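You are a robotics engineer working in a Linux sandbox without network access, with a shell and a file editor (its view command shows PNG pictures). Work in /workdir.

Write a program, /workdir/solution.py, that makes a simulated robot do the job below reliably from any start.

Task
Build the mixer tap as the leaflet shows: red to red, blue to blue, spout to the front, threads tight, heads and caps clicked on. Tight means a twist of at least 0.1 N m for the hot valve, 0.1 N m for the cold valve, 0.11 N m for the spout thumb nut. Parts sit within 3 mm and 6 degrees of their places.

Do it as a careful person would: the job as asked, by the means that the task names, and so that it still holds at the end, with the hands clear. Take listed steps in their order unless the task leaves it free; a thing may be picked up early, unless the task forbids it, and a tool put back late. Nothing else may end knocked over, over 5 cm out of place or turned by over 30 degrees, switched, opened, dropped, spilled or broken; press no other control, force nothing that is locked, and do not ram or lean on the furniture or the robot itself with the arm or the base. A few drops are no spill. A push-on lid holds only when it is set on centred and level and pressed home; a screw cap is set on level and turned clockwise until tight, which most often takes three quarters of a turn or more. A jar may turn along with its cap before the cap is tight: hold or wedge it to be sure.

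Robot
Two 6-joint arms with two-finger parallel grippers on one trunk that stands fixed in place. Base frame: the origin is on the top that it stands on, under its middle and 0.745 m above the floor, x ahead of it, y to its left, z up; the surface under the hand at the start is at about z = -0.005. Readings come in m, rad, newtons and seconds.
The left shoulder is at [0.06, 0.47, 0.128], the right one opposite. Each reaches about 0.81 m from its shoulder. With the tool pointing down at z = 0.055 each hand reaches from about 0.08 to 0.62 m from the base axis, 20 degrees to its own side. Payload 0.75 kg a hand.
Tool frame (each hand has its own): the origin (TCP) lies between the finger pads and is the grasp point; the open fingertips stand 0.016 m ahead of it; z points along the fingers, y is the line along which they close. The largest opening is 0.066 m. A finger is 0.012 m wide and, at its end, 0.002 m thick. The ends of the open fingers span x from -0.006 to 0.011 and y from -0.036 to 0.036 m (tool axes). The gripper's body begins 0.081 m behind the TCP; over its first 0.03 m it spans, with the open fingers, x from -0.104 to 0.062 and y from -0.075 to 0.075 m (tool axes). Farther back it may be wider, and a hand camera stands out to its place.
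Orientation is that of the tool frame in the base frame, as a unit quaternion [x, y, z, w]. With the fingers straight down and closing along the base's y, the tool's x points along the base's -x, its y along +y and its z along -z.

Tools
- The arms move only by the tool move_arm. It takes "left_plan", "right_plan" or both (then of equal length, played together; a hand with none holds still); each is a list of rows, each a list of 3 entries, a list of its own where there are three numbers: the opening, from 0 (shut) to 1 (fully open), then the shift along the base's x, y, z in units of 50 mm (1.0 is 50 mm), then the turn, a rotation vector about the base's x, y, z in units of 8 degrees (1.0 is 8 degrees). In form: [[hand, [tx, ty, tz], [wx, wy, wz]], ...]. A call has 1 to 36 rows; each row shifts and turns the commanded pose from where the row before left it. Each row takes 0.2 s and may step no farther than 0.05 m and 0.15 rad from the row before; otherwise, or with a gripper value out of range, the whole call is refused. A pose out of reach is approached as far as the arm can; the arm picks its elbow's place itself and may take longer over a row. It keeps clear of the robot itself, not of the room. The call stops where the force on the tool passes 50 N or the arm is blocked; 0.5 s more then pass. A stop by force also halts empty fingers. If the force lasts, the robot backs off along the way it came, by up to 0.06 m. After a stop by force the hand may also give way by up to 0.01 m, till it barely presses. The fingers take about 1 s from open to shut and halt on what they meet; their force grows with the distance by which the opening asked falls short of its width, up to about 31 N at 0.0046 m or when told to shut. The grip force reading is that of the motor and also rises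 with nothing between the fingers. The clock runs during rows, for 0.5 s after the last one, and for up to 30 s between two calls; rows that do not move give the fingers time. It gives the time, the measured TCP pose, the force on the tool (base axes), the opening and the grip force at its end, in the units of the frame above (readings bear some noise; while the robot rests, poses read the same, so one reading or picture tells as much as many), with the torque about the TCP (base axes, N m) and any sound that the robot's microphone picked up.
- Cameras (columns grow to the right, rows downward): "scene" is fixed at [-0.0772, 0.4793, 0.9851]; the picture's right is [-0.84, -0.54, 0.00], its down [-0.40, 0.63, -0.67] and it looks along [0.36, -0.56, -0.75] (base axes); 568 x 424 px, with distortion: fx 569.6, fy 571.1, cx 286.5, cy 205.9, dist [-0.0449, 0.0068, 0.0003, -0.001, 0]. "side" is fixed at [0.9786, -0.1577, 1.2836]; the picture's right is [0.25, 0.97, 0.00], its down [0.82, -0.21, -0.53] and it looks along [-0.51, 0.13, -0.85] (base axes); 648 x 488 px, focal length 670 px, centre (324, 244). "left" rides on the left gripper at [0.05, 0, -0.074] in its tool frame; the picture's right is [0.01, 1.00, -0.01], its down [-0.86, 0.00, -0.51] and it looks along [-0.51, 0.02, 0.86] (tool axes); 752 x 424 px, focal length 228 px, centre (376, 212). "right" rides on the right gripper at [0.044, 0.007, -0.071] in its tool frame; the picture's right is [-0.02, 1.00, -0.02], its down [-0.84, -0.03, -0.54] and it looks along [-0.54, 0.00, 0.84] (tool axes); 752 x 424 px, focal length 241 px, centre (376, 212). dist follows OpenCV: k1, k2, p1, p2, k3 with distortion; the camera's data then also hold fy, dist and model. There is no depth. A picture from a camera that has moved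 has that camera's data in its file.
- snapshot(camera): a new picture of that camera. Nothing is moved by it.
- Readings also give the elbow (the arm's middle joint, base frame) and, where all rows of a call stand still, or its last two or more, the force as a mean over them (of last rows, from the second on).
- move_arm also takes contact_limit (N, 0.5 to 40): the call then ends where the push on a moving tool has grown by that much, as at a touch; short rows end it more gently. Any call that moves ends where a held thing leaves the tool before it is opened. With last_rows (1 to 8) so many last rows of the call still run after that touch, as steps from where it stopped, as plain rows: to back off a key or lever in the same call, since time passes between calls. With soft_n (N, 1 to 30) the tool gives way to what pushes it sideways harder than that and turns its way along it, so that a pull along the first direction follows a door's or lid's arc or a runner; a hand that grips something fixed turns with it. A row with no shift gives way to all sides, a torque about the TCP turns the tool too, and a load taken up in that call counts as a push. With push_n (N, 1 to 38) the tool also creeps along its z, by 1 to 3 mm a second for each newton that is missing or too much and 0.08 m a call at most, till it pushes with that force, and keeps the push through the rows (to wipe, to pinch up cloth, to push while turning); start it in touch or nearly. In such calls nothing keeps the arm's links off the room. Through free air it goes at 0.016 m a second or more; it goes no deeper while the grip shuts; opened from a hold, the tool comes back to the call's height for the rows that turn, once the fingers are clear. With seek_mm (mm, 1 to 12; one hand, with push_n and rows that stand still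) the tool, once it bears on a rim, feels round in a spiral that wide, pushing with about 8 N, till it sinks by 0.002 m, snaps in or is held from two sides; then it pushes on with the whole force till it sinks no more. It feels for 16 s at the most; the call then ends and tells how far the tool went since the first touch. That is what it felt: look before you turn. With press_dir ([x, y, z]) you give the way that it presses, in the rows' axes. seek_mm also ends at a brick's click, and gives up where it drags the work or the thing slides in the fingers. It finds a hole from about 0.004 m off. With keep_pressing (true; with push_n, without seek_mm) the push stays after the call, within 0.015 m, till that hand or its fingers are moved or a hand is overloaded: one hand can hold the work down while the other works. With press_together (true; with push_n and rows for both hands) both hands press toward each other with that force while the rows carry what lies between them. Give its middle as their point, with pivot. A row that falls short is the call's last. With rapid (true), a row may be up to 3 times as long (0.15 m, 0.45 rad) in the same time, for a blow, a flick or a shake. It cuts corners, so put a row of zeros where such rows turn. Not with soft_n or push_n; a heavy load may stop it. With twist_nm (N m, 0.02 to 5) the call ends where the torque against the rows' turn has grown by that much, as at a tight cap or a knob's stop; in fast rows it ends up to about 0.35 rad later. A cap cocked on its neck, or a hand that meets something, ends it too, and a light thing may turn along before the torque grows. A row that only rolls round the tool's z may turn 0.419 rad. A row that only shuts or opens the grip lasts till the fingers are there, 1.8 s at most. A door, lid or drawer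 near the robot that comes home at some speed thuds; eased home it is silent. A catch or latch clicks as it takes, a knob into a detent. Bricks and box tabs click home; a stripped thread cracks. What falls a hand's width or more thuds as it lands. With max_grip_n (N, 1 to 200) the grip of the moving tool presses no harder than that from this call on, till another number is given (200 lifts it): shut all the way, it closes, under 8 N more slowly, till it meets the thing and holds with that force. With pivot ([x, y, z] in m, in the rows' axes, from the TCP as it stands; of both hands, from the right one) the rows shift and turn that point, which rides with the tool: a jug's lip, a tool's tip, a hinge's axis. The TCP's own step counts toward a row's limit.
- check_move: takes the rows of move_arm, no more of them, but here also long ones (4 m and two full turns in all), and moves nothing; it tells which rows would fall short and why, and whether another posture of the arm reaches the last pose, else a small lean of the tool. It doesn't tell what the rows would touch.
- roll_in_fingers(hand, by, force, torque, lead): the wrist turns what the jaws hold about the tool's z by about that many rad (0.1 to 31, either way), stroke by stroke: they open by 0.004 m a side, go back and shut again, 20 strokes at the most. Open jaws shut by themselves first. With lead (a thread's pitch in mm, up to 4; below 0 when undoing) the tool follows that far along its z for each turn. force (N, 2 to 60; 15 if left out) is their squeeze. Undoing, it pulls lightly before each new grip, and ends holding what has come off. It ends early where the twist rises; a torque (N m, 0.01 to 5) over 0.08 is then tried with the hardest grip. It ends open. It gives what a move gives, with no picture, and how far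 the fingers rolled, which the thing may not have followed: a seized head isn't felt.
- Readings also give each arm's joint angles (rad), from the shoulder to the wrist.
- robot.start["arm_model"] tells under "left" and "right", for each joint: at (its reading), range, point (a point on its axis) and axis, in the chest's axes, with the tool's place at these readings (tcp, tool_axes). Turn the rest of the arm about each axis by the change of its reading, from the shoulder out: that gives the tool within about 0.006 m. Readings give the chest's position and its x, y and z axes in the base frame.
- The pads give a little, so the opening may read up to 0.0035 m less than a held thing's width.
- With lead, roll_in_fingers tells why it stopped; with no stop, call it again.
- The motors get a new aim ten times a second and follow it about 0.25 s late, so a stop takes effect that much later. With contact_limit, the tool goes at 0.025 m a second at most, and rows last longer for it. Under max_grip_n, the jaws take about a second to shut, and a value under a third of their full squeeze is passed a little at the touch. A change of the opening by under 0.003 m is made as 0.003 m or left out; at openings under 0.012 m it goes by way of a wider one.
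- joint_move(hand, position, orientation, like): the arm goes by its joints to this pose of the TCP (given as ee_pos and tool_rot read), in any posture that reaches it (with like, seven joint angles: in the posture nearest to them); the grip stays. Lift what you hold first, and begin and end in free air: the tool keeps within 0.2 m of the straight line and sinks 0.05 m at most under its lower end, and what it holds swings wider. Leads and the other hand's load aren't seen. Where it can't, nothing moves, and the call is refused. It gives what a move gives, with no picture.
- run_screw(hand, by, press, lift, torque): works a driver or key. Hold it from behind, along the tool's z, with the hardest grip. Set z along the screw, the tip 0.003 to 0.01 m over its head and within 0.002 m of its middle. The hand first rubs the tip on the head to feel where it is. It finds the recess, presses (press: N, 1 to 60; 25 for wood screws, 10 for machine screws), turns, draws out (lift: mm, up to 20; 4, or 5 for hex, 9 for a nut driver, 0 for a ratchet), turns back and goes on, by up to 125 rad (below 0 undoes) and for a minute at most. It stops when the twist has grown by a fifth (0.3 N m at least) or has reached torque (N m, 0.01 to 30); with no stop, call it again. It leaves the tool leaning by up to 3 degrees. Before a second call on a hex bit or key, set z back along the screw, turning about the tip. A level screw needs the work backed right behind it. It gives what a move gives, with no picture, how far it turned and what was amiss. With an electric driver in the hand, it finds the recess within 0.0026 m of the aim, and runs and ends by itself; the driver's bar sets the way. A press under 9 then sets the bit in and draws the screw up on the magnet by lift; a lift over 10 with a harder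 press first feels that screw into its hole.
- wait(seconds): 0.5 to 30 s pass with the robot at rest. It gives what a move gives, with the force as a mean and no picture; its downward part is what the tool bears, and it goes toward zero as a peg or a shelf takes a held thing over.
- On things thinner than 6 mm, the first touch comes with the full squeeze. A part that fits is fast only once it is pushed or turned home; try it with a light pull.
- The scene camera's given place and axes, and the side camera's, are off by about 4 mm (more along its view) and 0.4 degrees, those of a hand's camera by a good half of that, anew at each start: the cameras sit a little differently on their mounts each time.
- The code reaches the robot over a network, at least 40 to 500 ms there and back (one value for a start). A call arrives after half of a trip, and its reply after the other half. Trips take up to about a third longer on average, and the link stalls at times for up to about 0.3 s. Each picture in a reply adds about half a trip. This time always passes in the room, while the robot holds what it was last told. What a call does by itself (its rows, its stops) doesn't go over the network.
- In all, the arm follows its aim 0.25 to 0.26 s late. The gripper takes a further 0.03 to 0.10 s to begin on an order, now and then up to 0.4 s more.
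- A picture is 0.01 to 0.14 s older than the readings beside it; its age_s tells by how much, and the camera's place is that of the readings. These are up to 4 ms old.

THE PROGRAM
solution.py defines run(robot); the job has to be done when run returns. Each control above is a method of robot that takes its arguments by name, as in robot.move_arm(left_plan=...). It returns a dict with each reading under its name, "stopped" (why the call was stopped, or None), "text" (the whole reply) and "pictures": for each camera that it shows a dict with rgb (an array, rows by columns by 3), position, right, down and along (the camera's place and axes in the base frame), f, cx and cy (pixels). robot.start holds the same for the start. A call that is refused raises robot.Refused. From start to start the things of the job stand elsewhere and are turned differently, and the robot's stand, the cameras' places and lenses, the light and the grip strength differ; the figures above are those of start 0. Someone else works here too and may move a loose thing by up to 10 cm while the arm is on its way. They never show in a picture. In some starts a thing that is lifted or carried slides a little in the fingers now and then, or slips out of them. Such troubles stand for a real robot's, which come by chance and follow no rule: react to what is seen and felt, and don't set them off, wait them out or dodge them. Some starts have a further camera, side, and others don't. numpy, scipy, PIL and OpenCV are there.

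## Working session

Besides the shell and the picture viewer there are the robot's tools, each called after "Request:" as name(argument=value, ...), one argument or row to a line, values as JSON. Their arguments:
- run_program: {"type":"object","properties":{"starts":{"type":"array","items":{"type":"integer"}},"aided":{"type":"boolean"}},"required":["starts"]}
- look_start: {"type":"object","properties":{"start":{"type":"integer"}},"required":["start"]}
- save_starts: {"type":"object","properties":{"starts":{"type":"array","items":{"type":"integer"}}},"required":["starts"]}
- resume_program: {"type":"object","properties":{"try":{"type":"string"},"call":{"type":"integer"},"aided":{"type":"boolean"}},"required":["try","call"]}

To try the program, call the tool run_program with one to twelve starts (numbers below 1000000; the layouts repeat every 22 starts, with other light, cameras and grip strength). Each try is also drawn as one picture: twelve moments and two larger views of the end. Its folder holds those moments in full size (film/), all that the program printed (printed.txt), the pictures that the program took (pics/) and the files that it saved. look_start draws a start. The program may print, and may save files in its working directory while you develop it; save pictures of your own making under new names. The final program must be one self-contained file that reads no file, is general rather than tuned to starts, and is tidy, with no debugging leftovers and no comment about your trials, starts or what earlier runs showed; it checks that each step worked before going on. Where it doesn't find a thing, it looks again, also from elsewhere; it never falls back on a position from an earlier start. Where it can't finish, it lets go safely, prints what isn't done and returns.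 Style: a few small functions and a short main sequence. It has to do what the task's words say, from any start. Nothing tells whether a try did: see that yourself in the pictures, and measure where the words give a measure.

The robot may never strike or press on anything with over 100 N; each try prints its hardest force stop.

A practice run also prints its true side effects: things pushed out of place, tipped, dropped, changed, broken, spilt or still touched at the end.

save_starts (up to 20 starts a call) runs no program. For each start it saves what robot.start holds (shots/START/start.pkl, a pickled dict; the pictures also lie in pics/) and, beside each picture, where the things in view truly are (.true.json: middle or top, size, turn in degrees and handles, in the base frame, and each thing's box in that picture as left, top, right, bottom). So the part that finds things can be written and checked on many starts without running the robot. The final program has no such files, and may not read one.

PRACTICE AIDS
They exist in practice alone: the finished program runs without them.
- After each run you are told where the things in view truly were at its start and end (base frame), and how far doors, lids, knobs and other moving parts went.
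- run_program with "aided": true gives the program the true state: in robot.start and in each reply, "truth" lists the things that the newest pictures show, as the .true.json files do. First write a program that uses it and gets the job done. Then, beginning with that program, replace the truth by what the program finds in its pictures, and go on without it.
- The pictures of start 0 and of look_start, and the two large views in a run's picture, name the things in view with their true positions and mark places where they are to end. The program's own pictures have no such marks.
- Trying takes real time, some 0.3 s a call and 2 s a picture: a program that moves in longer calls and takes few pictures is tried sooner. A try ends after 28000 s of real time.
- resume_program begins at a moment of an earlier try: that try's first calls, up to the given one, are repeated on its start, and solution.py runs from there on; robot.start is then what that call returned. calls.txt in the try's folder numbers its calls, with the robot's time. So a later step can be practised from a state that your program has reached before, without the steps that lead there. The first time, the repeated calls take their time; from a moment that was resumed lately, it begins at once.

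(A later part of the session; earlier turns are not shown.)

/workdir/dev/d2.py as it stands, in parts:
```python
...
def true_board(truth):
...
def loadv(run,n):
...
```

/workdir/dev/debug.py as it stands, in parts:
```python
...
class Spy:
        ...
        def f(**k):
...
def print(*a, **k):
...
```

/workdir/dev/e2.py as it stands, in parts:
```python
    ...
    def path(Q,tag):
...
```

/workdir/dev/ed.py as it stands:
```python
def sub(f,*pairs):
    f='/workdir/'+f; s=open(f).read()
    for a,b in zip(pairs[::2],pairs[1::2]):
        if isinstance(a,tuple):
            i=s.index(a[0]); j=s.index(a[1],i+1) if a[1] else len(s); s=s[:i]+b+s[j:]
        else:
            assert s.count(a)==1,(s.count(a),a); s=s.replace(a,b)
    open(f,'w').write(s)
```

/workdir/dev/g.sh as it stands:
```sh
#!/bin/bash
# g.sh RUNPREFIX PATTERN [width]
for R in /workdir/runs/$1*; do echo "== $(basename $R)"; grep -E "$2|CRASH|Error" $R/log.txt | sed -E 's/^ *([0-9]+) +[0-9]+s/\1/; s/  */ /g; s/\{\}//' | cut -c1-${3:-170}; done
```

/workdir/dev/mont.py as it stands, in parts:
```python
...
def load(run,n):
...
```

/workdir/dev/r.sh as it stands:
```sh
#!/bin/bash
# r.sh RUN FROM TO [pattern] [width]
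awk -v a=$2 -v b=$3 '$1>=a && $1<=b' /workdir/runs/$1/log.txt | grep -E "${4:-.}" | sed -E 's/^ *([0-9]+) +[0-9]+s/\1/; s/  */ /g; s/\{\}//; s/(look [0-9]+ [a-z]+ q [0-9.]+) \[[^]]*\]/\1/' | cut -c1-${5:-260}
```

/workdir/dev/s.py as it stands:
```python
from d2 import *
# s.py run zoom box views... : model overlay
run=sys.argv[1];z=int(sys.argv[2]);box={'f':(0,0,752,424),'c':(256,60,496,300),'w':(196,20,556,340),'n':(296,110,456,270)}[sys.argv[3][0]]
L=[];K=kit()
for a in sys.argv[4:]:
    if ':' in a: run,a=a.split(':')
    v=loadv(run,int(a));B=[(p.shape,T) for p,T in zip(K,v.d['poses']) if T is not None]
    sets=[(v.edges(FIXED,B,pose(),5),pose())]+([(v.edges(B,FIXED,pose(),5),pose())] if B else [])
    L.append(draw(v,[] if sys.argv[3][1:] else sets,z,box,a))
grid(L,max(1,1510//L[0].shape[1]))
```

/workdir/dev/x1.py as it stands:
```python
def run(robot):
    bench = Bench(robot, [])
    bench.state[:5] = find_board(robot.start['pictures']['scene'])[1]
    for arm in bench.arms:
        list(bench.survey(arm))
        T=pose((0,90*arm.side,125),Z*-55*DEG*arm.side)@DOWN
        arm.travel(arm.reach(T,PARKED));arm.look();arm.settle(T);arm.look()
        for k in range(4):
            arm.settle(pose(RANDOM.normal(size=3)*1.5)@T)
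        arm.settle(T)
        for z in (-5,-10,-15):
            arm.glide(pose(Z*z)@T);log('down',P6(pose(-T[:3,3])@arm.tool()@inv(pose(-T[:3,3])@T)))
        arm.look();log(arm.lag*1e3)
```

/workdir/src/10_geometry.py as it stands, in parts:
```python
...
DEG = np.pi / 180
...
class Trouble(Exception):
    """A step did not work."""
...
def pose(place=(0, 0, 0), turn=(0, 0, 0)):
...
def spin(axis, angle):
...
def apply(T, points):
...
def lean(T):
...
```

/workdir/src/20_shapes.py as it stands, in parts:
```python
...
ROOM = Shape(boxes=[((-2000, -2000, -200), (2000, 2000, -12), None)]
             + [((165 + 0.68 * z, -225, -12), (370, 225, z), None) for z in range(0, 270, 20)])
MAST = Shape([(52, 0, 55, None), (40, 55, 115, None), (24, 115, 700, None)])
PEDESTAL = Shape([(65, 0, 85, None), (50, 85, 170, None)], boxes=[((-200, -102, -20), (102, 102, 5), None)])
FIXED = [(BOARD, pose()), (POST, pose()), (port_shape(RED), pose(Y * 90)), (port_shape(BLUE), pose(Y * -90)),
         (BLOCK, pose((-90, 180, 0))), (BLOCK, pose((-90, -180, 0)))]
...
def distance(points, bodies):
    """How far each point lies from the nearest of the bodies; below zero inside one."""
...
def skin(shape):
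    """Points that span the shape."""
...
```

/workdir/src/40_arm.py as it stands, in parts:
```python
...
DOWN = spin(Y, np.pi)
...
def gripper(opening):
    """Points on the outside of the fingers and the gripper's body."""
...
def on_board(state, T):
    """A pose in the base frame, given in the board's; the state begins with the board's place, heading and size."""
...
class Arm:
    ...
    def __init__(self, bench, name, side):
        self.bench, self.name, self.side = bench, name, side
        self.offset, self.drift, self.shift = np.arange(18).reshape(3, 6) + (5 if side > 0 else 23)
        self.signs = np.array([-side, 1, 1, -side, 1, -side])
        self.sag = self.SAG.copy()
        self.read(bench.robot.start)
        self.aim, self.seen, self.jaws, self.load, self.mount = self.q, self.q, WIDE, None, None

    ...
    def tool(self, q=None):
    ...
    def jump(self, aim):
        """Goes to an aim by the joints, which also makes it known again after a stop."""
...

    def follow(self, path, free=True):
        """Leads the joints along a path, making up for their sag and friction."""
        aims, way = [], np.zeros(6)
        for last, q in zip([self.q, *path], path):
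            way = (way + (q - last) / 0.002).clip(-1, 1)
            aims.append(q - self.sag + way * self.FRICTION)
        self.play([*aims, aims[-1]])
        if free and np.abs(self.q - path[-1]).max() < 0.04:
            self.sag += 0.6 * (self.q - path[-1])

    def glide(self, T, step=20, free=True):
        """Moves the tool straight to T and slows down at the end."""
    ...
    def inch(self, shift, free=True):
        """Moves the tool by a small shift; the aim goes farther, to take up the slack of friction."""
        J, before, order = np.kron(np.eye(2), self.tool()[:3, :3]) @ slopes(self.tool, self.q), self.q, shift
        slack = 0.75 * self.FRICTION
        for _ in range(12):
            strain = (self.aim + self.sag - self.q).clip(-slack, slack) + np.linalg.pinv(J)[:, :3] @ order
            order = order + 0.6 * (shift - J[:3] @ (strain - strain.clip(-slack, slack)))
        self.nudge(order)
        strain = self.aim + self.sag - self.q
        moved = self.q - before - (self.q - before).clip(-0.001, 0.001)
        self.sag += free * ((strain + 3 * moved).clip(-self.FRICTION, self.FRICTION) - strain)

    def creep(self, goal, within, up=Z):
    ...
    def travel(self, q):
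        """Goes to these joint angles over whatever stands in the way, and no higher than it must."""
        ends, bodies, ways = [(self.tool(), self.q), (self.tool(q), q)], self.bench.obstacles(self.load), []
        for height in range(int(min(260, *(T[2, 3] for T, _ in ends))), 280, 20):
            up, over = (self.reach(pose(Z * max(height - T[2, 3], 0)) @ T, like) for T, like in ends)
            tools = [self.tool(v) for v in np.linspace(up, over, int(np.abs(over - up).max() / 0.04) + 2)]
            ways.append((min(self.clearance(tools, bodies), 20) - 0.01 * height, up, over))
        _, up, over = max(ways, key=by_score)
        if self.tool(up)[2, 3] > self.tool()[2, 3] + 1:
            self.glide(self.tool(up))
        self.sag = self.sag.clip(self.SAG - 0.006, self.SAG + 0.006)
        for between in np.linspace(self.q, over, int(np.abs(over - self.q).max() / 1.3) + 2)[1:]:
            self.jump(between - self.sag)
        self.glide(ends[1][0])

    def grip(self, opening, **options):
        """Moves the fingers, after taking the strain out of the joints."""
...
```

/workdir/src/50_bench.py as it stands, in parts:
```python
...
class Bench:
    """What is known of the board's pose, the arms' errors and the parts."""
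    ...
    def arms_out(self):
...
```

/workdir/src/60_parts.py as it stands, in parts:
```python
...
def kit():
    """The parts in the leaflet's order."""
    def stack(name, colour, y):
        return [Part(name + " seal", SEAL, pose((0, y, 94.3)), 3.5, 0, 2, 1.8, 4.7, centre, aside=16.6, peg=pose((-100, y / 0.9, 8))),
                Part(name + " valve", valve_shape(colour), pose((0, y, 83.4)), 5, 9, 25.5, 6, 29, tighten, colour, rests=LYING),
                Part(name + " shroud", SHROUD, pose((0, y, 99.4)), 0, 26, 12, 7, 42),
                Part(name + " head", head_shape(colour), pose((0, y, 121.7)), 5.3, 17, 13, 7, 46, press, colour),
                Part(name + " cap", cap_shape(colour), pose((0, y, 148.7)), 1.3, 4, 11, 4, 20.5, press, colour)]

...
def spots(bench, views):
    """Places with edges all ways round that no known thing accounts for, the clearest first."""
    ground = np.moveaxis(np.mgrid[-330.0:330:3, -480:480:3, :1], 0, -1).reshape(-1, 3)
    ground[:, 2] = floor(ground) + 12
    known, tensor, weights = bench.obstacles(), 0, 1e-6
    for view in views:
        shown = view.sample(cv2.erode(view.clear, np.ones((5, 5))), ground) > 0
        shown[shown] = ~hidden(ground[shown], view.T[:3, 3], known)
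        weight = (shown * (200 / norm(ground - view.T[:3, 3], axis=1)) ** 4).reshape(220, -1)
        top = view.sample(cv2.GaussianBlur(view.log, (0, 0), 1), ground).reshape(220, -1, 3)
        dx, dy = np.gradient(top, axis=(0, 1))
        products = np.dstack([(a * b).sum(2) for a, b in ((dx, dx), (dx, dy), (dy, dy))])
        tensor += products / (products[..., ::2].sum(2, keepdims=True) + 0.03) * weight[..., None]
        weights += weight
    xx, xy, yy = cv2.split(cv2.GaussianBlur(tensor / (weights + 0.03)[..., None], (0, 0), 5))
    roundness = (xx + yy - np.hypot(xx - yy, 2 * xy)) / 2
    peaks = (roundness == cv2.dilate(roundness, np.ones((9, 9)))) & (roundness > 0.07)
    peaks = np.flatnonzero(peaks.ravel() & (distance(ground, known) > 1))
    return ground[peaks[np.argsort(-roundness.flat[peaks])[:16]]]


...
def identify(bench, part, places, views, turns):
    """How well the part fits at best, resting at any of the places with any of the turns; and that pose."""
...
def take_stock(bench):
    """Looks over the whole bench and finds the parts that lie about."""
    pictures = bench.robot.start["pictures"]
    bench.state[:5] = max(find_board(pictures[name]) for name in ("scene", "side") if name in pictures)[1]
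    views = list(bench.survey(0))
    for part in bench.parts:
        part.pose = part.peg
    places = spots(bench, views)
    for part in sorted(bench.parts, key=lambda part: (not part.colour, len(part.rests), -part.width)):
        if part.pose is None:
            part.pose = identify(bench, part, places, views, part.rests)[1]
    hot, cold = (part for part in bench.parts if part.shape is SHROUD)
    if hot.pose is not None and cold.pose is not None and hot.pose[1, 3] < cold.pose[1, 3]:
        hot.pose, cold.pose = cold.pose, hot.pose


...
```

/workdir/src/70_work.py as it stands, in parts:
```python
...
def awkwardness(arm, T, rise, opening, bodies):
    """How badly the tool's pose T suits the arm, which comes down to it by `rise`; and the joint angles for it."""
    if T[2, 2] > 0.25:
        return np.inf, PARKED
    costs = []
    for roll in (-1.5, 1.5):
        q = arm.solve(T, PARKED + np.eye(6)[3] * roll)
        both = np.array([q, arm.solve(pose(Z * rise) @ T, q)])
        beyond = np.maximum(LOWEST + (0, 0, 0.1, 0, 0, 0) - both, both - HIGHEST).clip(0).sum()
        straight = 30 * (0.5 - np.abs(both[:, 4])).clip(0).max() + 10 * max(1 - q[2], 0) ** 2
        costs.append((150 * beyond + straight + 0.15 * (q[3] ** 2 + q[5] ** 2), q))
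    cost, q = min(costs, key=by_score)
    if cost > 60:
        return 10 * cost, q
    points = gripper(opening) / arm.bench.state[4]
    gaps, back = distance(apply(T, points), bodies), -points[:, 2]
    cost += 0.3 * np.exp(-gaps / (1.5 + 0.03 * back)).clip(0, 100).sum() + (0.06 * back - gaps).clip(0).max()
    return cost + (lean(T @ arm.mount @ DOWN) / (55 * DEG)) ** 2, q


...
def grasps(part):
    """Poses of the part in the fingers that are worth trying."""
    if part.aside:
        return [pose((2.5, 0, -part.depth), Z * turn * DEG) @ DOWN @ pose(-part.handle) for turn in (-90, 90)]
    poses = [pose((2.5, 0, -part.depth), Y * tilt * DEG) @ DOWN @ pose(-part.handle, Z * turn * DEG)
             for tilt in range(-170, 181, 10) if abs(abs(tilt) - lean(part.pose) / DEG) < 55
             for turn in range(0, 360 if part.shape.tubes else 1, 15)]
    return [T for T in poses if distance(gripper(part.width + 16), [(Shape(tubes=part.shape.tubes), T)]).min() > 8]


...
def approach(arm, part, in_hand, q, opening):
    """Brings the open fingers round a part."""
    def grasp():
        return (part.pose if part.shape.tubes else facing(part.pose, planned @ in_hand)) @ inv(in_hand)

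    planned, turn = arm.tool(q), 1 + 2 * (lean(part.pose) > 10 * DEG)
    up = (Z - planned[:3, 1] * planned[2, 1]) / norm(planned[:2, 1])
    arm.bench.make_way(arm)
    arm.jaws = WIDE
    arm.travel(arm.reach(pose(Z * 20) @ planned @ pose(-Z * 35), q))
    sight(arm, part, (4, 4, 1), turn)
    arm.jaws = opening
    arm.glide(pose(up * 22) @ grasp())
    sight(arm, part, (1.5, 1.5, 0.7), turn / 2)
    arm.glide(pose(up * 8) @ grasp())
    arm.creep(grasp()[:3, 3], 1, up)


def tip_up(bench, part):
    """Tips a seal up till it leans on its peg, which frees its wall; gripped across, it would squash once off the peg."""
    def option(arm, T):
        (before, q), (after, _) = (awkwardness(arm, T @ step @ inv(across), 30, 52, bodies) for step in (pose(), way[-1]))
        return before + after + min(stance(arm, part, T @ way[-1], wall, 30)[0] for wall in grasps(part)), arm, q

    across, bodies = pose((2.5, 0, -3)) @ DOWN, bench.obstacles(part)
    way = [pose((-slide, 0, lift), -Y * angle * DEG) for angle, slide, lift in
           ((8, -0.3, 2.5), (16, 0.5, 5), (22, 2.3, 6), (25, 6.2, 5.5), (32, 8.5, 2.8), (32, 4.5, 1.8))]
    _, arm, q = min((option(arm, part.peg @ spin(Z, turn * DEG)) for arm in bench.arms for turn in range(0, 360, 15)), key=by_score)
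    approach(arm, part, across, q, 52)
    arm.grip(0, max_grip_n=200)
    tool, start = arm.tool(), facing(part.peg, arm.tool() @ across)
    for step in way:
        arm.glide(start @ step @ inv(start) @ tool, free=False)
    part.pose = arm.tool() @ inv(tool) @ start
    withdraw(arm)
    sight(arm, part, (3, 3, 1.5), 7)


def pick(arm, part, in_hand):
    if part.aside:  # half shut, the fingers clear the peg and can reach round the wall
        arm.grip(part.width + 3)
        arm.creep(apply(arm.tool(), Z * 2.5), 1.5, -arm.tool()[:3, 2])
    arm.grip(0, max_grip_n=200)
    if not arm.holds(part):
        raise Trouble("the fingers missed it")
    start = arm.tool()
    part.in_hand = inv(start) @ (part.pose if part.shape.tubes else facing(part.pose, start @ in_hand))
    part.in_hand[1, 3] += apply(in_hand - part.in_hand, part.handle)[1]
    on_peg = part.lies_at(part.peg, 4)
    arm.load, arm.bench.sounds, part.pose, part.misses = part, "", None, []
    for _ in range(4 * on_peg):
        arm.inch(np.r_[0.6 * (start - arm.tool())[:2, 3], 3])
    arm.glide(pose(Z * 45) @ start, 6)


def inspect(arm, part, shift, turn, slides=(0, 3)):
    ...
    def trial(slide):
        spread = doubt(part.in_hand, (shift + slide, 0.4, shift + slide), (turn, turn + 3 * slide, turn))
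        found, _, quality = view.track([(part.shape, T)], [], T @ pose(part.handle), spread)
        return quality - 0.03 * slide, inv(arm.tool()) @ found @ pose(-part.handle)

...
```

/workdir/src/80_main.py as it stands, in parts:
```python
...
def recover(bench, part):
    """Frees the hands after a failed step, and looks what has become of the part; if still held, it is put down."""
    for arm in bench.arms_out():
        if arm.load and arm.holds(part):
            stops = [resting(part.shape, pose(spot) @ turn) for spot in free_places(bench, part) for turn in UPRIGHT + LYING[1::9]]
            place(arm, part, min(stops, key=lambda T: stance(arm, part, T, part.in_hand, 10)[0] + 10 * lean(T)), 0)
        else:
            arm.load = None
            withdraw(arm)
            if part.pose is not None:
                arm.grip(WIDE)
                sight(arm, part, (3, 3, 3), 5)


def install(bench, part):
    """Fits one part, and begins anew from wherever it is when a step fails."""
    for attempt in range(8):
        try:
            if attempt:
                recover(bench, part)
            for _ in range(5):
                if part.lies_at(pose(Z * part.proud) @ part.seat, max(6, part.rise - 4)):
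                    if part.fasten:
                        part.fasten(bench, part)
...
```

View /workdir/v/a.png

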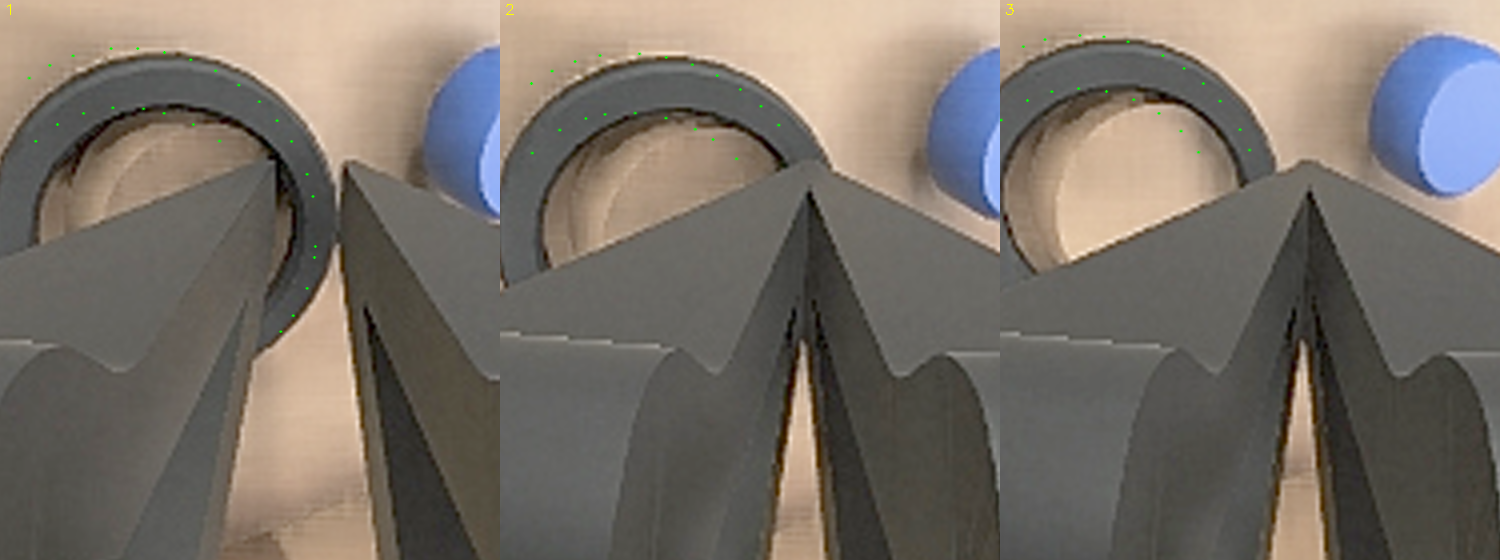

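```bash
cd /workdir/dev; ./r.sh 040_start11 0 2000 'hot valve|sink|inspect|!' 215 | grep -A32 -m1 'PLAN hot valve' | sed -E 's/ to -?[0-9]+\]/]/g'; ./r.sh 040_start1 0 2000 'hot cap|creep|grip|!' 150 | grep -A6 -m2 'PLAN hot cap'
```

```text
266 PLAN hot valve [-95.2 203.0 21.2 lean 105.2] cost 3.4 left hand [23.0 0.0 6.0 lean 90.0] q [-1.3 -0. 2.4 0.2 0.6 -0.4] to [0.0 90.0 88.4 lean 0.0] 0.7s
272 sight [-95.2 203.0 21.2 lean 105.2] -> [-96.1 202.9 21.2 lean 107.2] q 0.58 hot valve
274 sight [-96.1 202.9 21.2 lean 107.2] -> [-96.3 203.0 21.8 lean 107.2] q 0.58 hot valve
282 inspect [22.8 0.1 6.2 lean 90.1] -> [23.4 0.1 3.7 lean 86.6] q 0.62 0.59 open 30.0 at [-96.8 203.5 65.5 lean 103.4]
287 inspect [23.4 0.1 3.7 lean 86.6] -> [23.4 0.3 4.0 lean 87.5] q 0.58 0.36 open 30.0 at [-1.1 91.8 125.9 lean 2.4]
291 inspect [23.4 0.3 4.0 lean 87.5] -> [23.3 0.2 4.5 lean 88.1] q 0.58 0.59 open 30.0 at [-0.3 91.2 102.8 lean 1.3]
301 sink 1.3 -0.3 13.2 | 0.7 -0.5 13.4 | 0.8 -0.7 13.5 | 0.9 -0.9 13.3
303 inspect [23.3 0.2 4.5 lean 88.1] -> [23.3 0.2 4.4 lean 87.9] q 0.57 0.57 open 30.0 at [-2.9 91.2 108.5 lean 1.4]
308 inspect [23.3 0.2 4.4 lean 87.9] -> [23.3 0.1 4.5 lean 88.0] q 0.57 0.57 open 30.0 at [-0.9 89.8 103.0 lean 0.6]
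314 sink -0.1 -1.3 14.2 | 0.2 -0.8 15.0 | 0.4 -0.7 15.6 | 0.9 -1.0 15.2
316 inspect [23.3 0.1 4.5 lean 88.0] -> [23.3 0.4 4.2 lean 87.6] q 0.56 0.36 open 30.0 at [-0.6 91.4 107.3 lean 0.9]
320 inspect [23.3 0.4 4.2 lean 87.6] -> [23.3 0.4 4.4 lean 87.8] q 0.57 0.58 open 30.0 at [1.0 90.8 102.3 lean 1.3]
329 sink 0.7 -0.5 12.8 | 0.4 -0.2 13.2 | 0.9 -0.2 13.6 | 0.8 -0.3 13.5
331 inspect [23.3 0.4 4.4 lean 87.8] -> [23.3 0.3 4.5 lean 88.1] q 0.57 0.37 open 30.0 at [-2.7 92.6 109.8 lean 1.6]
335 inspect [23.3 0.3 4.5 lean 88.1] -> [23.3 0.2 4.6 lean 88.2] q 0.58 0.58 open 30.0 at [-0.6 90.6 103.5 lean 1.2]
342 sink 2.2 -0.9 14.7 | 1.9 -0.5 14.9 | 2.0 -0.3 15.7 | 1.9 -0.6 15.3
344 inspect [23.3 0.2 4.6 lean 88.2] -> [23.4 0.1 4.2 lean 87.7] q 0.59 0.37 open 30.0 at [-3.9 91.6 109.8 lean 0.9]
350 inspect [23.4 0.1 4.2 lean 87.7] -> [23.4 0.0 4.5 lean 88.1] q 0.58 0.57 open 30.0 at [-1.0 90.8 103.0 lean 1.0]
363 sink 0.3 -0.6 13.3 | 0.4 -1.0 13.5 | 0.7 -0.9 14.4 | 0.5 -0.8 14.2
364 TRUE hot valve [ 0.2 88.9 131.2] foot 101.3 tilt 1 yaw 120
364 SAY hot valve: it does not go in
365 inspect [23.4 0.0 4.5 lean 88.1] -> [23.3 0.2 4.4 lean 88.0] q 0.55 0.34 open 30.0 at [-4.0 91.0 106.2 lean 1.4]
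370 inspect [23.3 0.2 4.4 lean 88.0] -> [23.5 0.2 4.1 lean 87.6] q 0.64 0.41 open 30.0 at [77.7 260.9 48.4 lean 87.2]
375 inspect [23.5 0.2 4.1 lean 87.6] -> [23.5 0.2 4.0 lean 87.7] q 0.81 0.63 open 30.0 at [80.5 259.8 22.3 lean 87.8]
380 sink -0.1 0.2 0.4
384 sight [79.9 260.2 16.1 lean 87.2] -> [75.4 262.8 19.5 lean 103.0] q 0.53 hot valve
384 PLAN hot valve [75.4 262.8 19.5 lean 103.0] cost 3.2 left hand [23.0 0.0 6.0 lean 90.0] q [-0.8 0.1 2.2 0. 0.6 -0. ] to [0.0 90.0 88.4 lean 0.0] 0.4s
387 sight [75.4 262.8 19.5 lean 103.0] -> [75.9 261.7 20.0 lean 107.5] q 0.52 hot valve
389 sight [75.9 261.7 20.0 lean 107.5] -> [75.6 259.2 21.1 lean 105.8] q 0.57 hot valve
398 inspect [24.4 -0.2 6.1 lean 89.5] -> [24.4 -0.0 5.5 lean 88.4] q 0.60 0.37 open 30.0 at [73.7 260.1 64.4 lean 104.5]
403 inspect [24.4 -0.0 5.5 lean 88.4] -> [24.2 0.1 5.6 lean 88.3] q 0.59 0.40 open 30.0 at [-0.8 92.9 127.8 lean 0.8]
408 inspect [24.2 0.1 5.6 lean 88.3] -> [24.2 0.1 6.0 lean 88.7] q 0.54 0.59 open 30.0 at [0.2 90.4 102.9 lean 0.8]
414 sink 0.8 -0.4 13.4 | 0.9 -0.5 13.8 | 1.3 -0.8 14.3 | 1.5 -1.0 14.2
952 PLAN hot cap [-101.6 18.1 -0.7 lean 0.1 to 14] cost 9.6 left hand [-0.6 0.0 -6.8 lean 10.0 to 180] q [-1.5 0.7 1.3 -0.1 1.3 -0.7] to [0.0 90.0 150
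958 sight [-101.6 18.1 -0.7 lean 0.1 to 14] -> [-102.5 18.2 -1.0 lean 0.1 to 102] q 0.82 hot cap
960 sight [-102.5 18.2 -1.0 lean 0.1 to 102] -> [-102.3 18.4 -0.9 lean 0.1 to 80] q 0.75 hot cap
970 creep -0.4 -13.6 36.5 | -1.7 -13.1 33.7 | -2.5 -11.1 31.5 | -3.3 -8.2 28.8 | -4.0 -5.9 25.7 | -3.8 -4.6 23.5 | -4.1 -1.8 19.4 | -3.4 -2.2 18.5 | -
972 grip 0.0 {'max_grip_n': 200} -> 0.0 25.9 tool [-103.8 15.2 21.8] scale 1.017
972 TRUE hot cap [-102.3 17.6 8.1] foot 0.7 tilt 0 yaw -31
972 SAY hot cap: the fingers missed it
--
978 PLAN hot cap [-111.1 13.7 2.2 lean 2.1 to -51] cost 8.4 right hand [-8.0 0.0 -5.5 lean 30.0 to 0] q [ 1.4 0.3 2.1 0.7 0.4 -1. ] to [0.0 90.0 150.0
986 sight [-111.1 13.7 2.2 lean 2.1 to -51] -> [-111.8 11.5 1.8 lean 2.0 to -50] q 0.71 hot cap
988 sight [-111.8 11.5 1.8 lean 2.0 to -50] -> [-111.8 11.1 1.3 lean 2.0 to -49] q 0.61 hot cap
992 creep 1.3 0.5 7.9 | -0.5 -0.5 5.7 | -1.3 -0.8 1.9 | -0.0 -0.3 -0.1
994 grip 0.0 {'max_grip_n': 200} -> 20.4 32.7 tool [-112.8 14.2 10. ] scale 1.017
1004 creep 0.1 -0.7 8.1 | 0.6 0.6 5.1 | 0.5 0.6 2.9 | 0.2 -0.2 -1.0
1014 creep 0.3 -0.2 3.6 | -0.1 0.9 2.8 | -0.9 -0.1 -0.5 | -1.1 -0.3 -0.6 | 0.3 -0.4 -0.9 | 0.3 -0.5 -0.4 | 0.4 -0.5 -0.3 | 0.4 -0.5 -0.3 | 0.4 -0.5 -0
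```

```bash
cd /workdir/dev; ./g.sh 040_start11 'IDENT' 80; cat > cl.py <<'E'
from d2 import *
K=kit();np.set_printoptions(precision=1)
for n in sys.argv[2:]:
    d=loadv(sys.argv[1],int(n)).d;T=d['tool'];st=d['state']
    g=gripper(d['opening']);P=apply(T,g/st[4])
    out=[]
    for name,b in [('fixed',FIXED),('room',[(ROOM,pose())]),('mast',[(MAST,on_board(st,pose()))])]+[(p.name,[(p.shape,Tp)]) for p,Tp in zip(K,d['poses']) if Tp is not None]:
        D=distance(P,b)
        if D.min()<35: out.append('%s %.0f %s'%(name,D.min(),g[D.argmin()].round()))
    print(n,T[:3,3],'x',T[:3,0],'z',T[:3,2],d['q'],*out)
E
./r.sh 040_start11 285 320 look 60; ./r.sh 040_start1 952 990 look 60
```

```text
== 040_start11
31 IDENT hot head 14 1 0.54 [91.5 121.2 0.3 lean 0.5 to 74] 1s
31 IDENT cold head 14 1 0.48 [101.4 -170.5 0.5 lean 1.4 to 43] 1s
31 IDENT hot cap 14 1 0.79 [-98.9 46.9 -0.7 lean 0.5 to -101] 1s
31 IDENT cold cap 14 1 0.84 [-88.0 -50.1 -0.2 lean 0.1 to -122] 1s
31 IDENT hot valve 14 72 0.42 [-95.2 203.0 21.2 lean 105.2 to 119] 5s
31 IDENT cold valve 14 72 0.58 [-99.2 -329.4 8.2 lean 105.0 to -47] 5s
31 IDENT hot shroud 14 1 0.74 [-40.0 -174.7 -0.7 lean 0.6 to -62] 1s
31 IDENT cold shroud 14 1 0.35 [-86.3 -64.5 -1.3 lean 0.6 to -79] 1s
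31 IDENT thumb nut 14 1 0.40 [107.2 -244.0 1.0 lean 0.6 to -83] 1s
287 look 42 left q 0.55 tool [ -3.5 86.5 148.9]
291 look 43 left q 0.58 tool [ -3.2 86.1 125.8]
303 look 44 left q 0.56 tool [ -5.1 86.2 131.6]
308 look 45 left q 0.57 tool [ -3.6 85. 126.1]
316 look 46 left q 0.57 tool [ -2.8 86.7 130.4]
320 look 47 left q 0.57 tool [ -2. 86.3 125.4]
958 look 101 left q 0.70 tool [-95.5 12.7 58.3]
960 look 102 left q 0.80 tool [-101.7 8.2 45.5]
978 look 103 left q 0.83 tool [-87.2 42. 14.7]
986 look 104 right q 0.79 tool [-127.7 -12.2 58.6]
988 look 105 right q 0.81 tool [-112.5 14.3 31.1]
```

```bash
cd /workdir/dev; python cl.py 040_start1 101 102 103 105; ./g.sh 040 'IDENT' 80 | awk '/==/{printf "\n%s",$2} /IDENT/&&$1<45{printf " %s",$7}'; ./g.sh 039 'IDENT' 80 | awk '/==/{printf "\n%s",$2} /IDENT/&&$1<45{printf " %s",$7}'; python s.py 040_start11 1 f 1 2 3 4
```

```text
101 [-95.5  12.7  58.3] x [-0.7  0.7  0.2] z [-0.1  0.1 -1. ] [-1.5  0.6  1.1 -0.1  1.5 -0.7] fixed 14 [-45.  60. -97.] mast 22 [ 62. -30. -97.] cold valve 20 [-104.    0.  -97.] hot shroud 35 [ -1.  68. -72.] cold shroud 14 [-104.    0.  -97.] hot head 28 [  6.  75. -97.] cold head 1 [-104.    0.  -97.]
102 [-101.7    8.2   45.5] x [-0.7  0.7  0.1] z [-0.1  0.1 -1. ] [-1.5  0.6  1.2 -0.1  1.4 -0.7] fixed 13 [-45.  60. -97.] mast 15 [ 62. -30. -97.] cold seal 30 [-104.    0.  -97.] cold valve 19 [-104.    0.  -97.] cold shroud 8 [-104.    0.  -97.] hot head 31 [  6.  75. -97.] cold head 5 [-104.    0.  -97.] hot cap 30 [-2. 17.  0.]
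103 [-87.2  42.   14.7] x [-0.7  0.7  0.3] z [-0.2  0.2 -1. ] [-1.4  0.6  1.3 -0.2  1.4 -0.6] fixed -3 [ -54.   30. -135.] room 26 [-2. 35.  0.] mast 21 [ 14. -50. -33.] hot seal 5 [-11.  75. -97.] cold seal 16 [-104.  -30. -135.] hot valve 5 [-11.  75. -97.] cold valve 7 [-104.  -30. -135.] hot shroud -1 [-11.  75. -97.] cold shroud -1 [-104.  -30. -135.] hot head -2 [   6.   75. -115.] cold head 7 [-104.  -30. -135.] hot cap -3 [ -2. -34.   0.] cold cap 29 [ -9. -45. -22.]
105 [-112.5   14.3   31.1] x [ 0.2 -0.8 -0.5] z [-0.2  0.5 -0.9] [ 1.3  0.2  2.   0.7  0.5 -1. ] fixed 13 [ 40. -75. -97.] mast 26 [ -9.  28. -22.] cold seal 20 [  40.  -75. -115.] cold valve 16 [  40.  -75. -135.] cold shroud 6 [  40.  -75. -135.] cold head 5 [  40.  -75. -135.] hot cap 12 [  8. -17.   0.] cold cap 35 [ 10. -20. -13.]

040_start1 0.62 0.47 0.85 0.86 0.65 0.53 0.84 0.67 0.56
040_start11 0.54 0.48 0.79 0.84 0.42 0.58 0.74 0.35 0.40
040_start12 0.64 0.45 0.86 0.77 0.41 0.53 0.76 0.75 0.54
040_start14 0.65 0.50 0.90 0.85 0.51 0.42 0.77 0.74 0.63
040_start15 0.60 0.49 0.80 0.71 0.53 0.32 0.77 0.70 0.52
040_start17 0.58 0.48 0.85 0.85 0.44 0.47 0.86 0.68 0.51
039_start1 0.60 0.49 0.87 0.86 0.64 0.54 0.84 0.62 0.52
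039_start10 0.54 0.45 0.83 0.85 0.45 0.29 0.78 0.71 0.47
039_start12 0.64 0.45 0.84 0.78 0.41 0.54 0.76 0.76 0.54
039_start14 0.64 0.54 0.89 0.85 0.53 0.41 0.76 0.76 0.51
039_start15 0.58 0.51 0.80 0.68 0.54 0.31 0.76 0.70 0.55
039_start9 0.59 0.50 0.79 0.78 0.53 0.37 0.89 0.77 0.52
```

View /workdir/v/a.png

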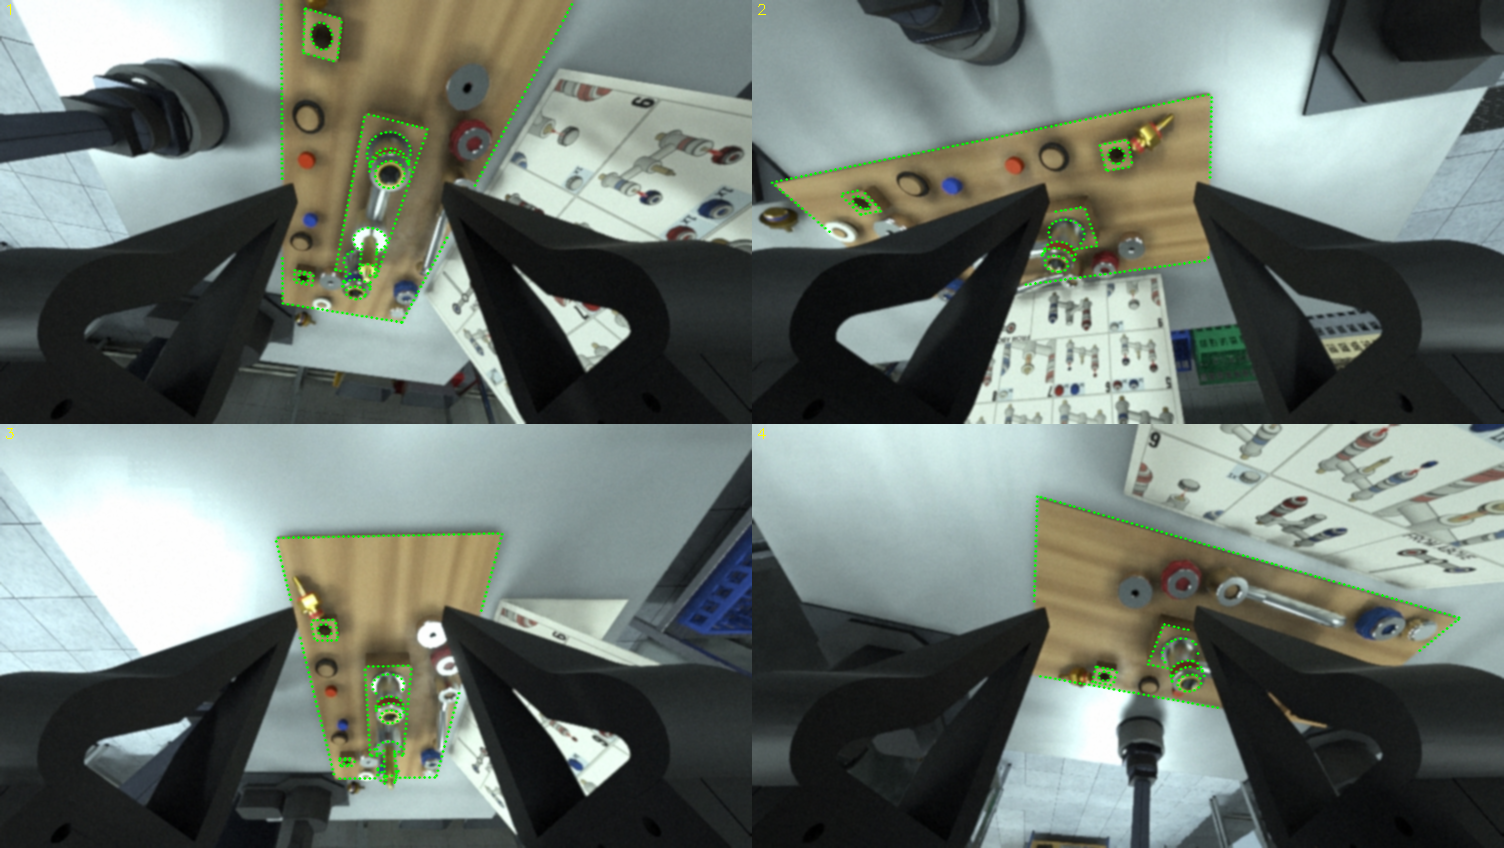

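```bash
cd /workdir/dev; python - <<'E'
from ed import sub
sub('src/20_shapes.py','(50, 85, 170, None)','(88, 85, 200, None)')
sub('src/40_arm.py',
'''            self.sag += 0.6 * (self.q - path[-1])
''','''            self.note_sag(0.6 * (self.q - path[-1]))
''',
'''        self.sag += free * ((strain + 3 * moved).clip(-self.FRICTION, self.FRICTION) - strain)
''','''        self.note_sag(free * ((strain + 3 * moved).clip(-self.FRICTION, self.FRICTION) - strain))
''',
'''    def follow(self''','''    def note_sag(self, change, limit=0.018):
        self.sag = self.SAG + (self.sag + change - self.SAG).clip(-limit, limit)

    def follow(self''',
'self.sag = self.sag.clip(self.SAG - 0.006, self.SAG + 0.006)','self.note_sag(0, 0.006)',
'''        self.sag = self.SAG.copy()
''','''        self.sag, self.failures = self.SAG, []
''')
sub('src/60_parts.py','3.5, 0, 2, 1.8, 4.7, centre','4.5, 0, 2, 4.5, 4.7, centre')
sub('src/70_work.py',
'''    gaps, back = distance(apply(T, points), bodies), -points[:, 2]
''','''    gaps, back = distance(apply(T, points) + np.outer((0, 19, 38), Z)[:, None], bodies).min(0), -points[:, 2]
    cost += sum(4 * np.exp(-(norm(q - failure) / 0.5) ** 2) for failure in arm.failures)
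''',
'''        return [pose((2.5, 0, -part.depth), Z * turn * DEG) @ DOWN @ pose(-part.handle) for turn in (-90, 90)]
''','''        upright = spin(Y, -0.65 * min(lean(part.pose), 33 * DEG))  # so that the inner finger clears the peg
        return [pose((2.5, 0, -part.depth), Z * turn * DEG) @ DOWN @ upright @ pose(-part.handle) for turn in (-90, 90)]
''',
('    if part.aside:  # half shut','    arm.grip(0, max_grip_n=200)\n    if not'),'',
'''    arm.glide(pose(up * 8) @ grasp())
''','''    arm.glide(pose(up * 8) @ grasp())
    if norm((arm.tool() - grasp())[:3, 3]) > 17:
        raise Trouble("something is in the hand's way")
''',
'(turn, turn + 3 * slide, turn))','(turn + 3 * slide * bool(part.aside), turn + 3 * slide, turn))')
sub('src/80_main.py',
'''    for arm in bench.arms_out():
        if arm.load''','''    for arm in bench.arms_out():
        arm.failures.append(arm.q)
        arm.note_sag(0, 0.006)
        arm.jump(arm.q - arm.sag)
        if arm.load''',
'''    for attempt in range(8):
''','''    for arm in bench.arms:
        arm.failures = []
    for attempt in range(10):
''')
E
cat > t22.py <<'E'
from d2 import *
np.set_printoptions(precision=0)
class Rb: pass
def offline(run,ns):
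    r=Rb();r.start=pickle.load(open(run+'/start.pkl','rb'));b=Bench(r,kit());V=[loadv(run,n) for n in ns];b.state=V[-1].d['state'];return b,V
if __name__=='__main__':
  seen=set()
  for run in sorted(glob.glob('/workdir/runs/*'))[::-1]:
    s=run.split('start')[1]
    if s in seen or not glob.glob(run+'/v008.pkl') or not glob.glob(run+'/start.pkl'): continue
    try: b,V=offline(run,range(1,9))
    except Exception as e: continue
    if not V[-1].d['truth'] or V[-1].d['tool'][2,3]<150: continue
    seen.add(s)
    for p in b.parts: p.pose=p.peg
    tr={}
    for v in V:
        try: tb=true_board(v.d['truth'])
        except IndexError: pass
    for v in V:
        for t in v.d['truth']:
            c=on_board(tb,pose(np.array(t['centre'])*1e3))[:3,3]
            if t['name'].split()[-1] in('shroud','valve','head','cap','nut'): tr[t['name']+('+' if 'shroud' in t['name'] and c[1]>0 else '')]=c
    P=spots(b,V);out=[]
    for n,c in sorted(tr.items()):
        d=norm(P[:,:2]-c[:2],axis=1);out.append('%d:%.0f'%(d.argmin(),d.min()) if d.min()<22 else 'MISS '+n)
    print(s,len(P),*out)
E
python t22.py
```

```text
17 14 4:6 3:6 1:5 7:6 0:7 2:9 9:1 6:3 5:6
14 16 5:7 2:8 1:8 8:2 0:3 4:13 10:13 6:5 7:10
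15 16 5:4 2:9 0:7 4:5 1:9 3:13 8:8 6:5 7:9
12 16 4:4 1:2 2:10 6:5 0:7 3:10 8:12 5:7
11 13 4:14 2:7 0:10 6:4 1:10 3:6 MISS spout thumb nut 5:3 MISS valve shroud+
1 15 3:3 1:7 0:5 8:4 2:3 4:12 7:6 6:1 5:7
9 15 4:11 0:7 2:2 MISS hot index cap 1:7 3:10 7:9 6:5 5:3
10 16 5:9 3:10 0:7 7:1 1:5 2:16 12:5 9:3 6:3
4 16 5:2 2:8 0:5 7:1 1:6 3:8 9:4 6:7 4:6
2 15 5:1 0:3 2:6 6:4 1:10 3:7 9:2 4:5 8:3
5 15 4:4 2:9 0:9 6:6 1:9 3:7 9:12 5:15 7:6
0 15 4:6 1:5 0:10 5:9 2:2 3:18 8:7 6:2
3 12 4:16 2:6 1:16 8:1 0:8 3:4 6:7 5:4 7:1
8 16 5:5 1:8 0:3 7:12 2:9 3:18 8:16 6:6 4:8
6 15 3:6 0:3 2:14 8:2 1:6 4:13 6:11 7:8 5:12
7 16 4:12 1:3 2:7 MISS hot index cap 0:3 3:21 8:12 6:7 5:8
18 15 8:3 2:5 3:6 5:13 0:3 1:13 6:7 9:7
16 16 3:4 1:6 9:5 6:4 2:9 0:7 MISS spout thumb nut 5:8
13 16 4:19 0:10 5:7 MISS hot index cap 1:7 3:11 8:4 7:9
```

```bash
cd /workdir/dev; python - <<'E'
from ed import sub
sub('src/60_parts.py','''    places = spots(bench, views)
    for part in sorted(bench.parts, key=lambda part: (not part.colour, len(part.rests), -part.width)):
        if part.pose is None:
            part.pose = identify(bench, part, places, views, part.rests)[1]
''','''    for part in sorted(bench.parts, key=lambda part: (not part.colour, len(part.rests), -part.width)):
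        if part.pose is None:
            part.pose = identify(bench, part, spots(bench, views), views, part.rests)[1]
''','(roundness > 0.07)','(roundness > 0.04)','keepdims=True) + 0.03)','keepdims=True) + 0.015)')
E
cat > t23.py <<'E'
from t22 import *
seen=set()
for run in sorted(glob.glob('/workdir/runs/*'))[::-1]:
    s=run.split('start')[1]
    if s in seen or not glob.glob(run+'/v008.pkl') or not glob.glob(run+'/start.pkl') or int(s)%2!=int(sys.argv[1]): continue
    try: b,V=offline(run,range(1,9))
    except Exception as e: continue
    if not V[-1].d['truth'] or V[-1].d['tool'][2,3]<150: continue
    seen.add(s);t0=time.time()
    for p in b.parts: p.pose=p.peg
    for v in V:
        try: tb=true_board(v.d['truth'])
        except IndexError: pass
    tr=[(t['name'],on_board(tb,pose(np.array(t['centre'])*1e3))[:3,3]) for v in V for t in v.d['truth']]
    out=[]
    for p in sorted(b.parts, key=lambda part: (not part.colour, len(part.rests), -part.width)):
        if p.pose is None:
            P=spots(b,V);sc,p.pose=identify(b,p,P,V,p.rests)
            C=[c for n,c in tr if n.split()[-1]==p.name.split()[-1] and (not p.colour or n[:3]==p.name[:3])]
            if p.pose is None or not C: out.append('NONE '+p.name);continue
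            m=apply(p.pose,Z*skin(p.shape)[:,2].max()/2);e=min(norm((m-c)[:2]) for c in C);d=norm(P[:,:2]-m[:2],axis=1)
            out.append('%.2f(%d:%.0f)'%(sc,d.argmin(),d.min())+(' BAD %s %.0f'%(p.name,e) if e>6 else ''))
    print(s,*out,'%.0fs'%(time.time()-t0))
E
export OMP_NUM_THREADS=1 OPENBLAS_NUM_THREADS=1; python t23.py 0 > /tmp/a0 & python t23.py 1; wait; cat /tmp/a0
```

```text
17 0.60(0:2) 0.50(2:5) 0.87(5:7) 0.86(2:5) 0.44(1:8) 0.49(0:5) 0.86(1:5) 0.69(0:6) 0.59(3:2) 38s
15 0.60(0:9) 0.50(1:7) 0.80(2:5) 0.70(2:2) 0.51(1:13) 0.32(0:7) 0.76(0:5) 0.71(1:6) 0.54(0:21) BAD thumb nut 397 50s
11 0.55(0:13) 0.48(0:7) 0.78(4:5) 0.85(2:16) 0.42(1:8) 0.58(0:13) 0.81(1:10) 0.72(0:7) 0.52(1:18) BAD thumb nut 361 32s
1 0.62(3:3) 0.47(1:7) 0.86(7:4) 0.86(1:2) 0.64(3:15) 0.54(0:8) 0.84(2:9) 0.67(1:2) 0.55(0:8) 40s
9 0.58(2:8) 0.49(0:5) 0.78(2:22) 0.79(2:2) 0.51(1:12) 0.36(0:4) 0.84(1:3) 0.75(0:10) 0.75(4:27) BAD thumb nut 86 47s
5 0.56(0:9) 0.55(1:8) 0.85(5:6) 0.83(3:7) 0.54(1:5) 0.64(0:10) 0.83(0:14) 0.82(1:6) 0.52(2:11) 50s
3 0.60(0:8) 0.49(1:6) 0.87(6:2) 0.86(2:16) 0.57(1:2) 0.60(0:15) 0.88(0:5) 0.73(0:17) 0.69(0:9) 41s
7 0.58(0:3) 0.51(0:3) 0.77(2:27) 0.79(4:2) 0.56(1:20) 0.37(0:9) 0.77(1:8) 0.76(0:9) 0.64(1:32) BAD thumb nut 78 43s
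13 0.59(2:8) 0.53(0:9) 0.91(1:25) 0.85(1:11) 0.67(0:11) 0.42(0:8) 0.79(0:9) 0.76(12:26) BAD cold shroud 423 0.52(1:28) BAD thumb nut 376 40s
14 0.65(0:7) 0.52(0:9) 0.89(5:3) 0.85(2:9) 0.53(1:16) 0.40(0:8) 0.76(0:6) 0.75(0:10) 0.66(1:9) 34s
12 0.63(0:10) 0.45(0:3) 0.85(4:3) 0.78(2:8) 0.39(1:13) 0.53(0:11) 0.77(0:6) 0.75(2:10) 0.55(0:12) 39s
10 0.54(0:8) 0.45(0:10) 0.84(4:4) 0.85(2:9) 0.46(1:15) 0.30(0:7) 0.78(0:4) 0.72(0:3) 0.55(2:7) BAD thumb nut 282 38s
4 0.64(0:4) 0.51(0:6) 0.90(6:1) 0.83(3:6) 0.58(1:5) 0.47(0:11) 0.83(2:6) 0.73(0:5) 0.72(9:26) BAD thumb nut 79 40s
2 0.67(1:10) 0.56(0:8) 0.85(4:1) 0.86(3:2) 0.63(1:6) 0.47(0:2) 0.76(1:7) 0.69(0:4) 0.66(2:25) BAD thumb nut 96 44s
0 0.62(2:2) 0.52(0:6) 0.91(3:12) 0.84(2:6) NONE hot valve 0.53(0:10) 0.73(2:5) 0.72(1:5) 0.65(11:23) BAD thumb nut 140 46s
8 0.58(1:12) 0.46(1:7) 0.90(5:12) 0.82(3:5) 0.54(1:15) 0.54(0:2) 0.85(1:9) 0.71(0:7) 0.27(6:11) BAD thumb nut 224 40s
6 0.62(1:8) 0.49(0:3) 0.85(7:2) 0.78(1:6) 0.44(1:15) 0.34(0:13) 0.81(2:12) 0.77(0:13) 0.56(0:12) 40s
18 0.58(0:3) 0.52(1:2) 0.86(2:15) 0.87(4:2) 0.55(0:12) 0.21(2:4) 0.89(1:17) 0.74(2:6) 0.70(0:7) 35s
16 0.60(2:8) 0.55(1:5) 0.86(4:4) 0.87(1:2) 0.62(0:8) 0.25(10:10) 0.85(0:15) 0.70(0:7) 0.50(3:15) BAD thumb nut 388 42s
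```

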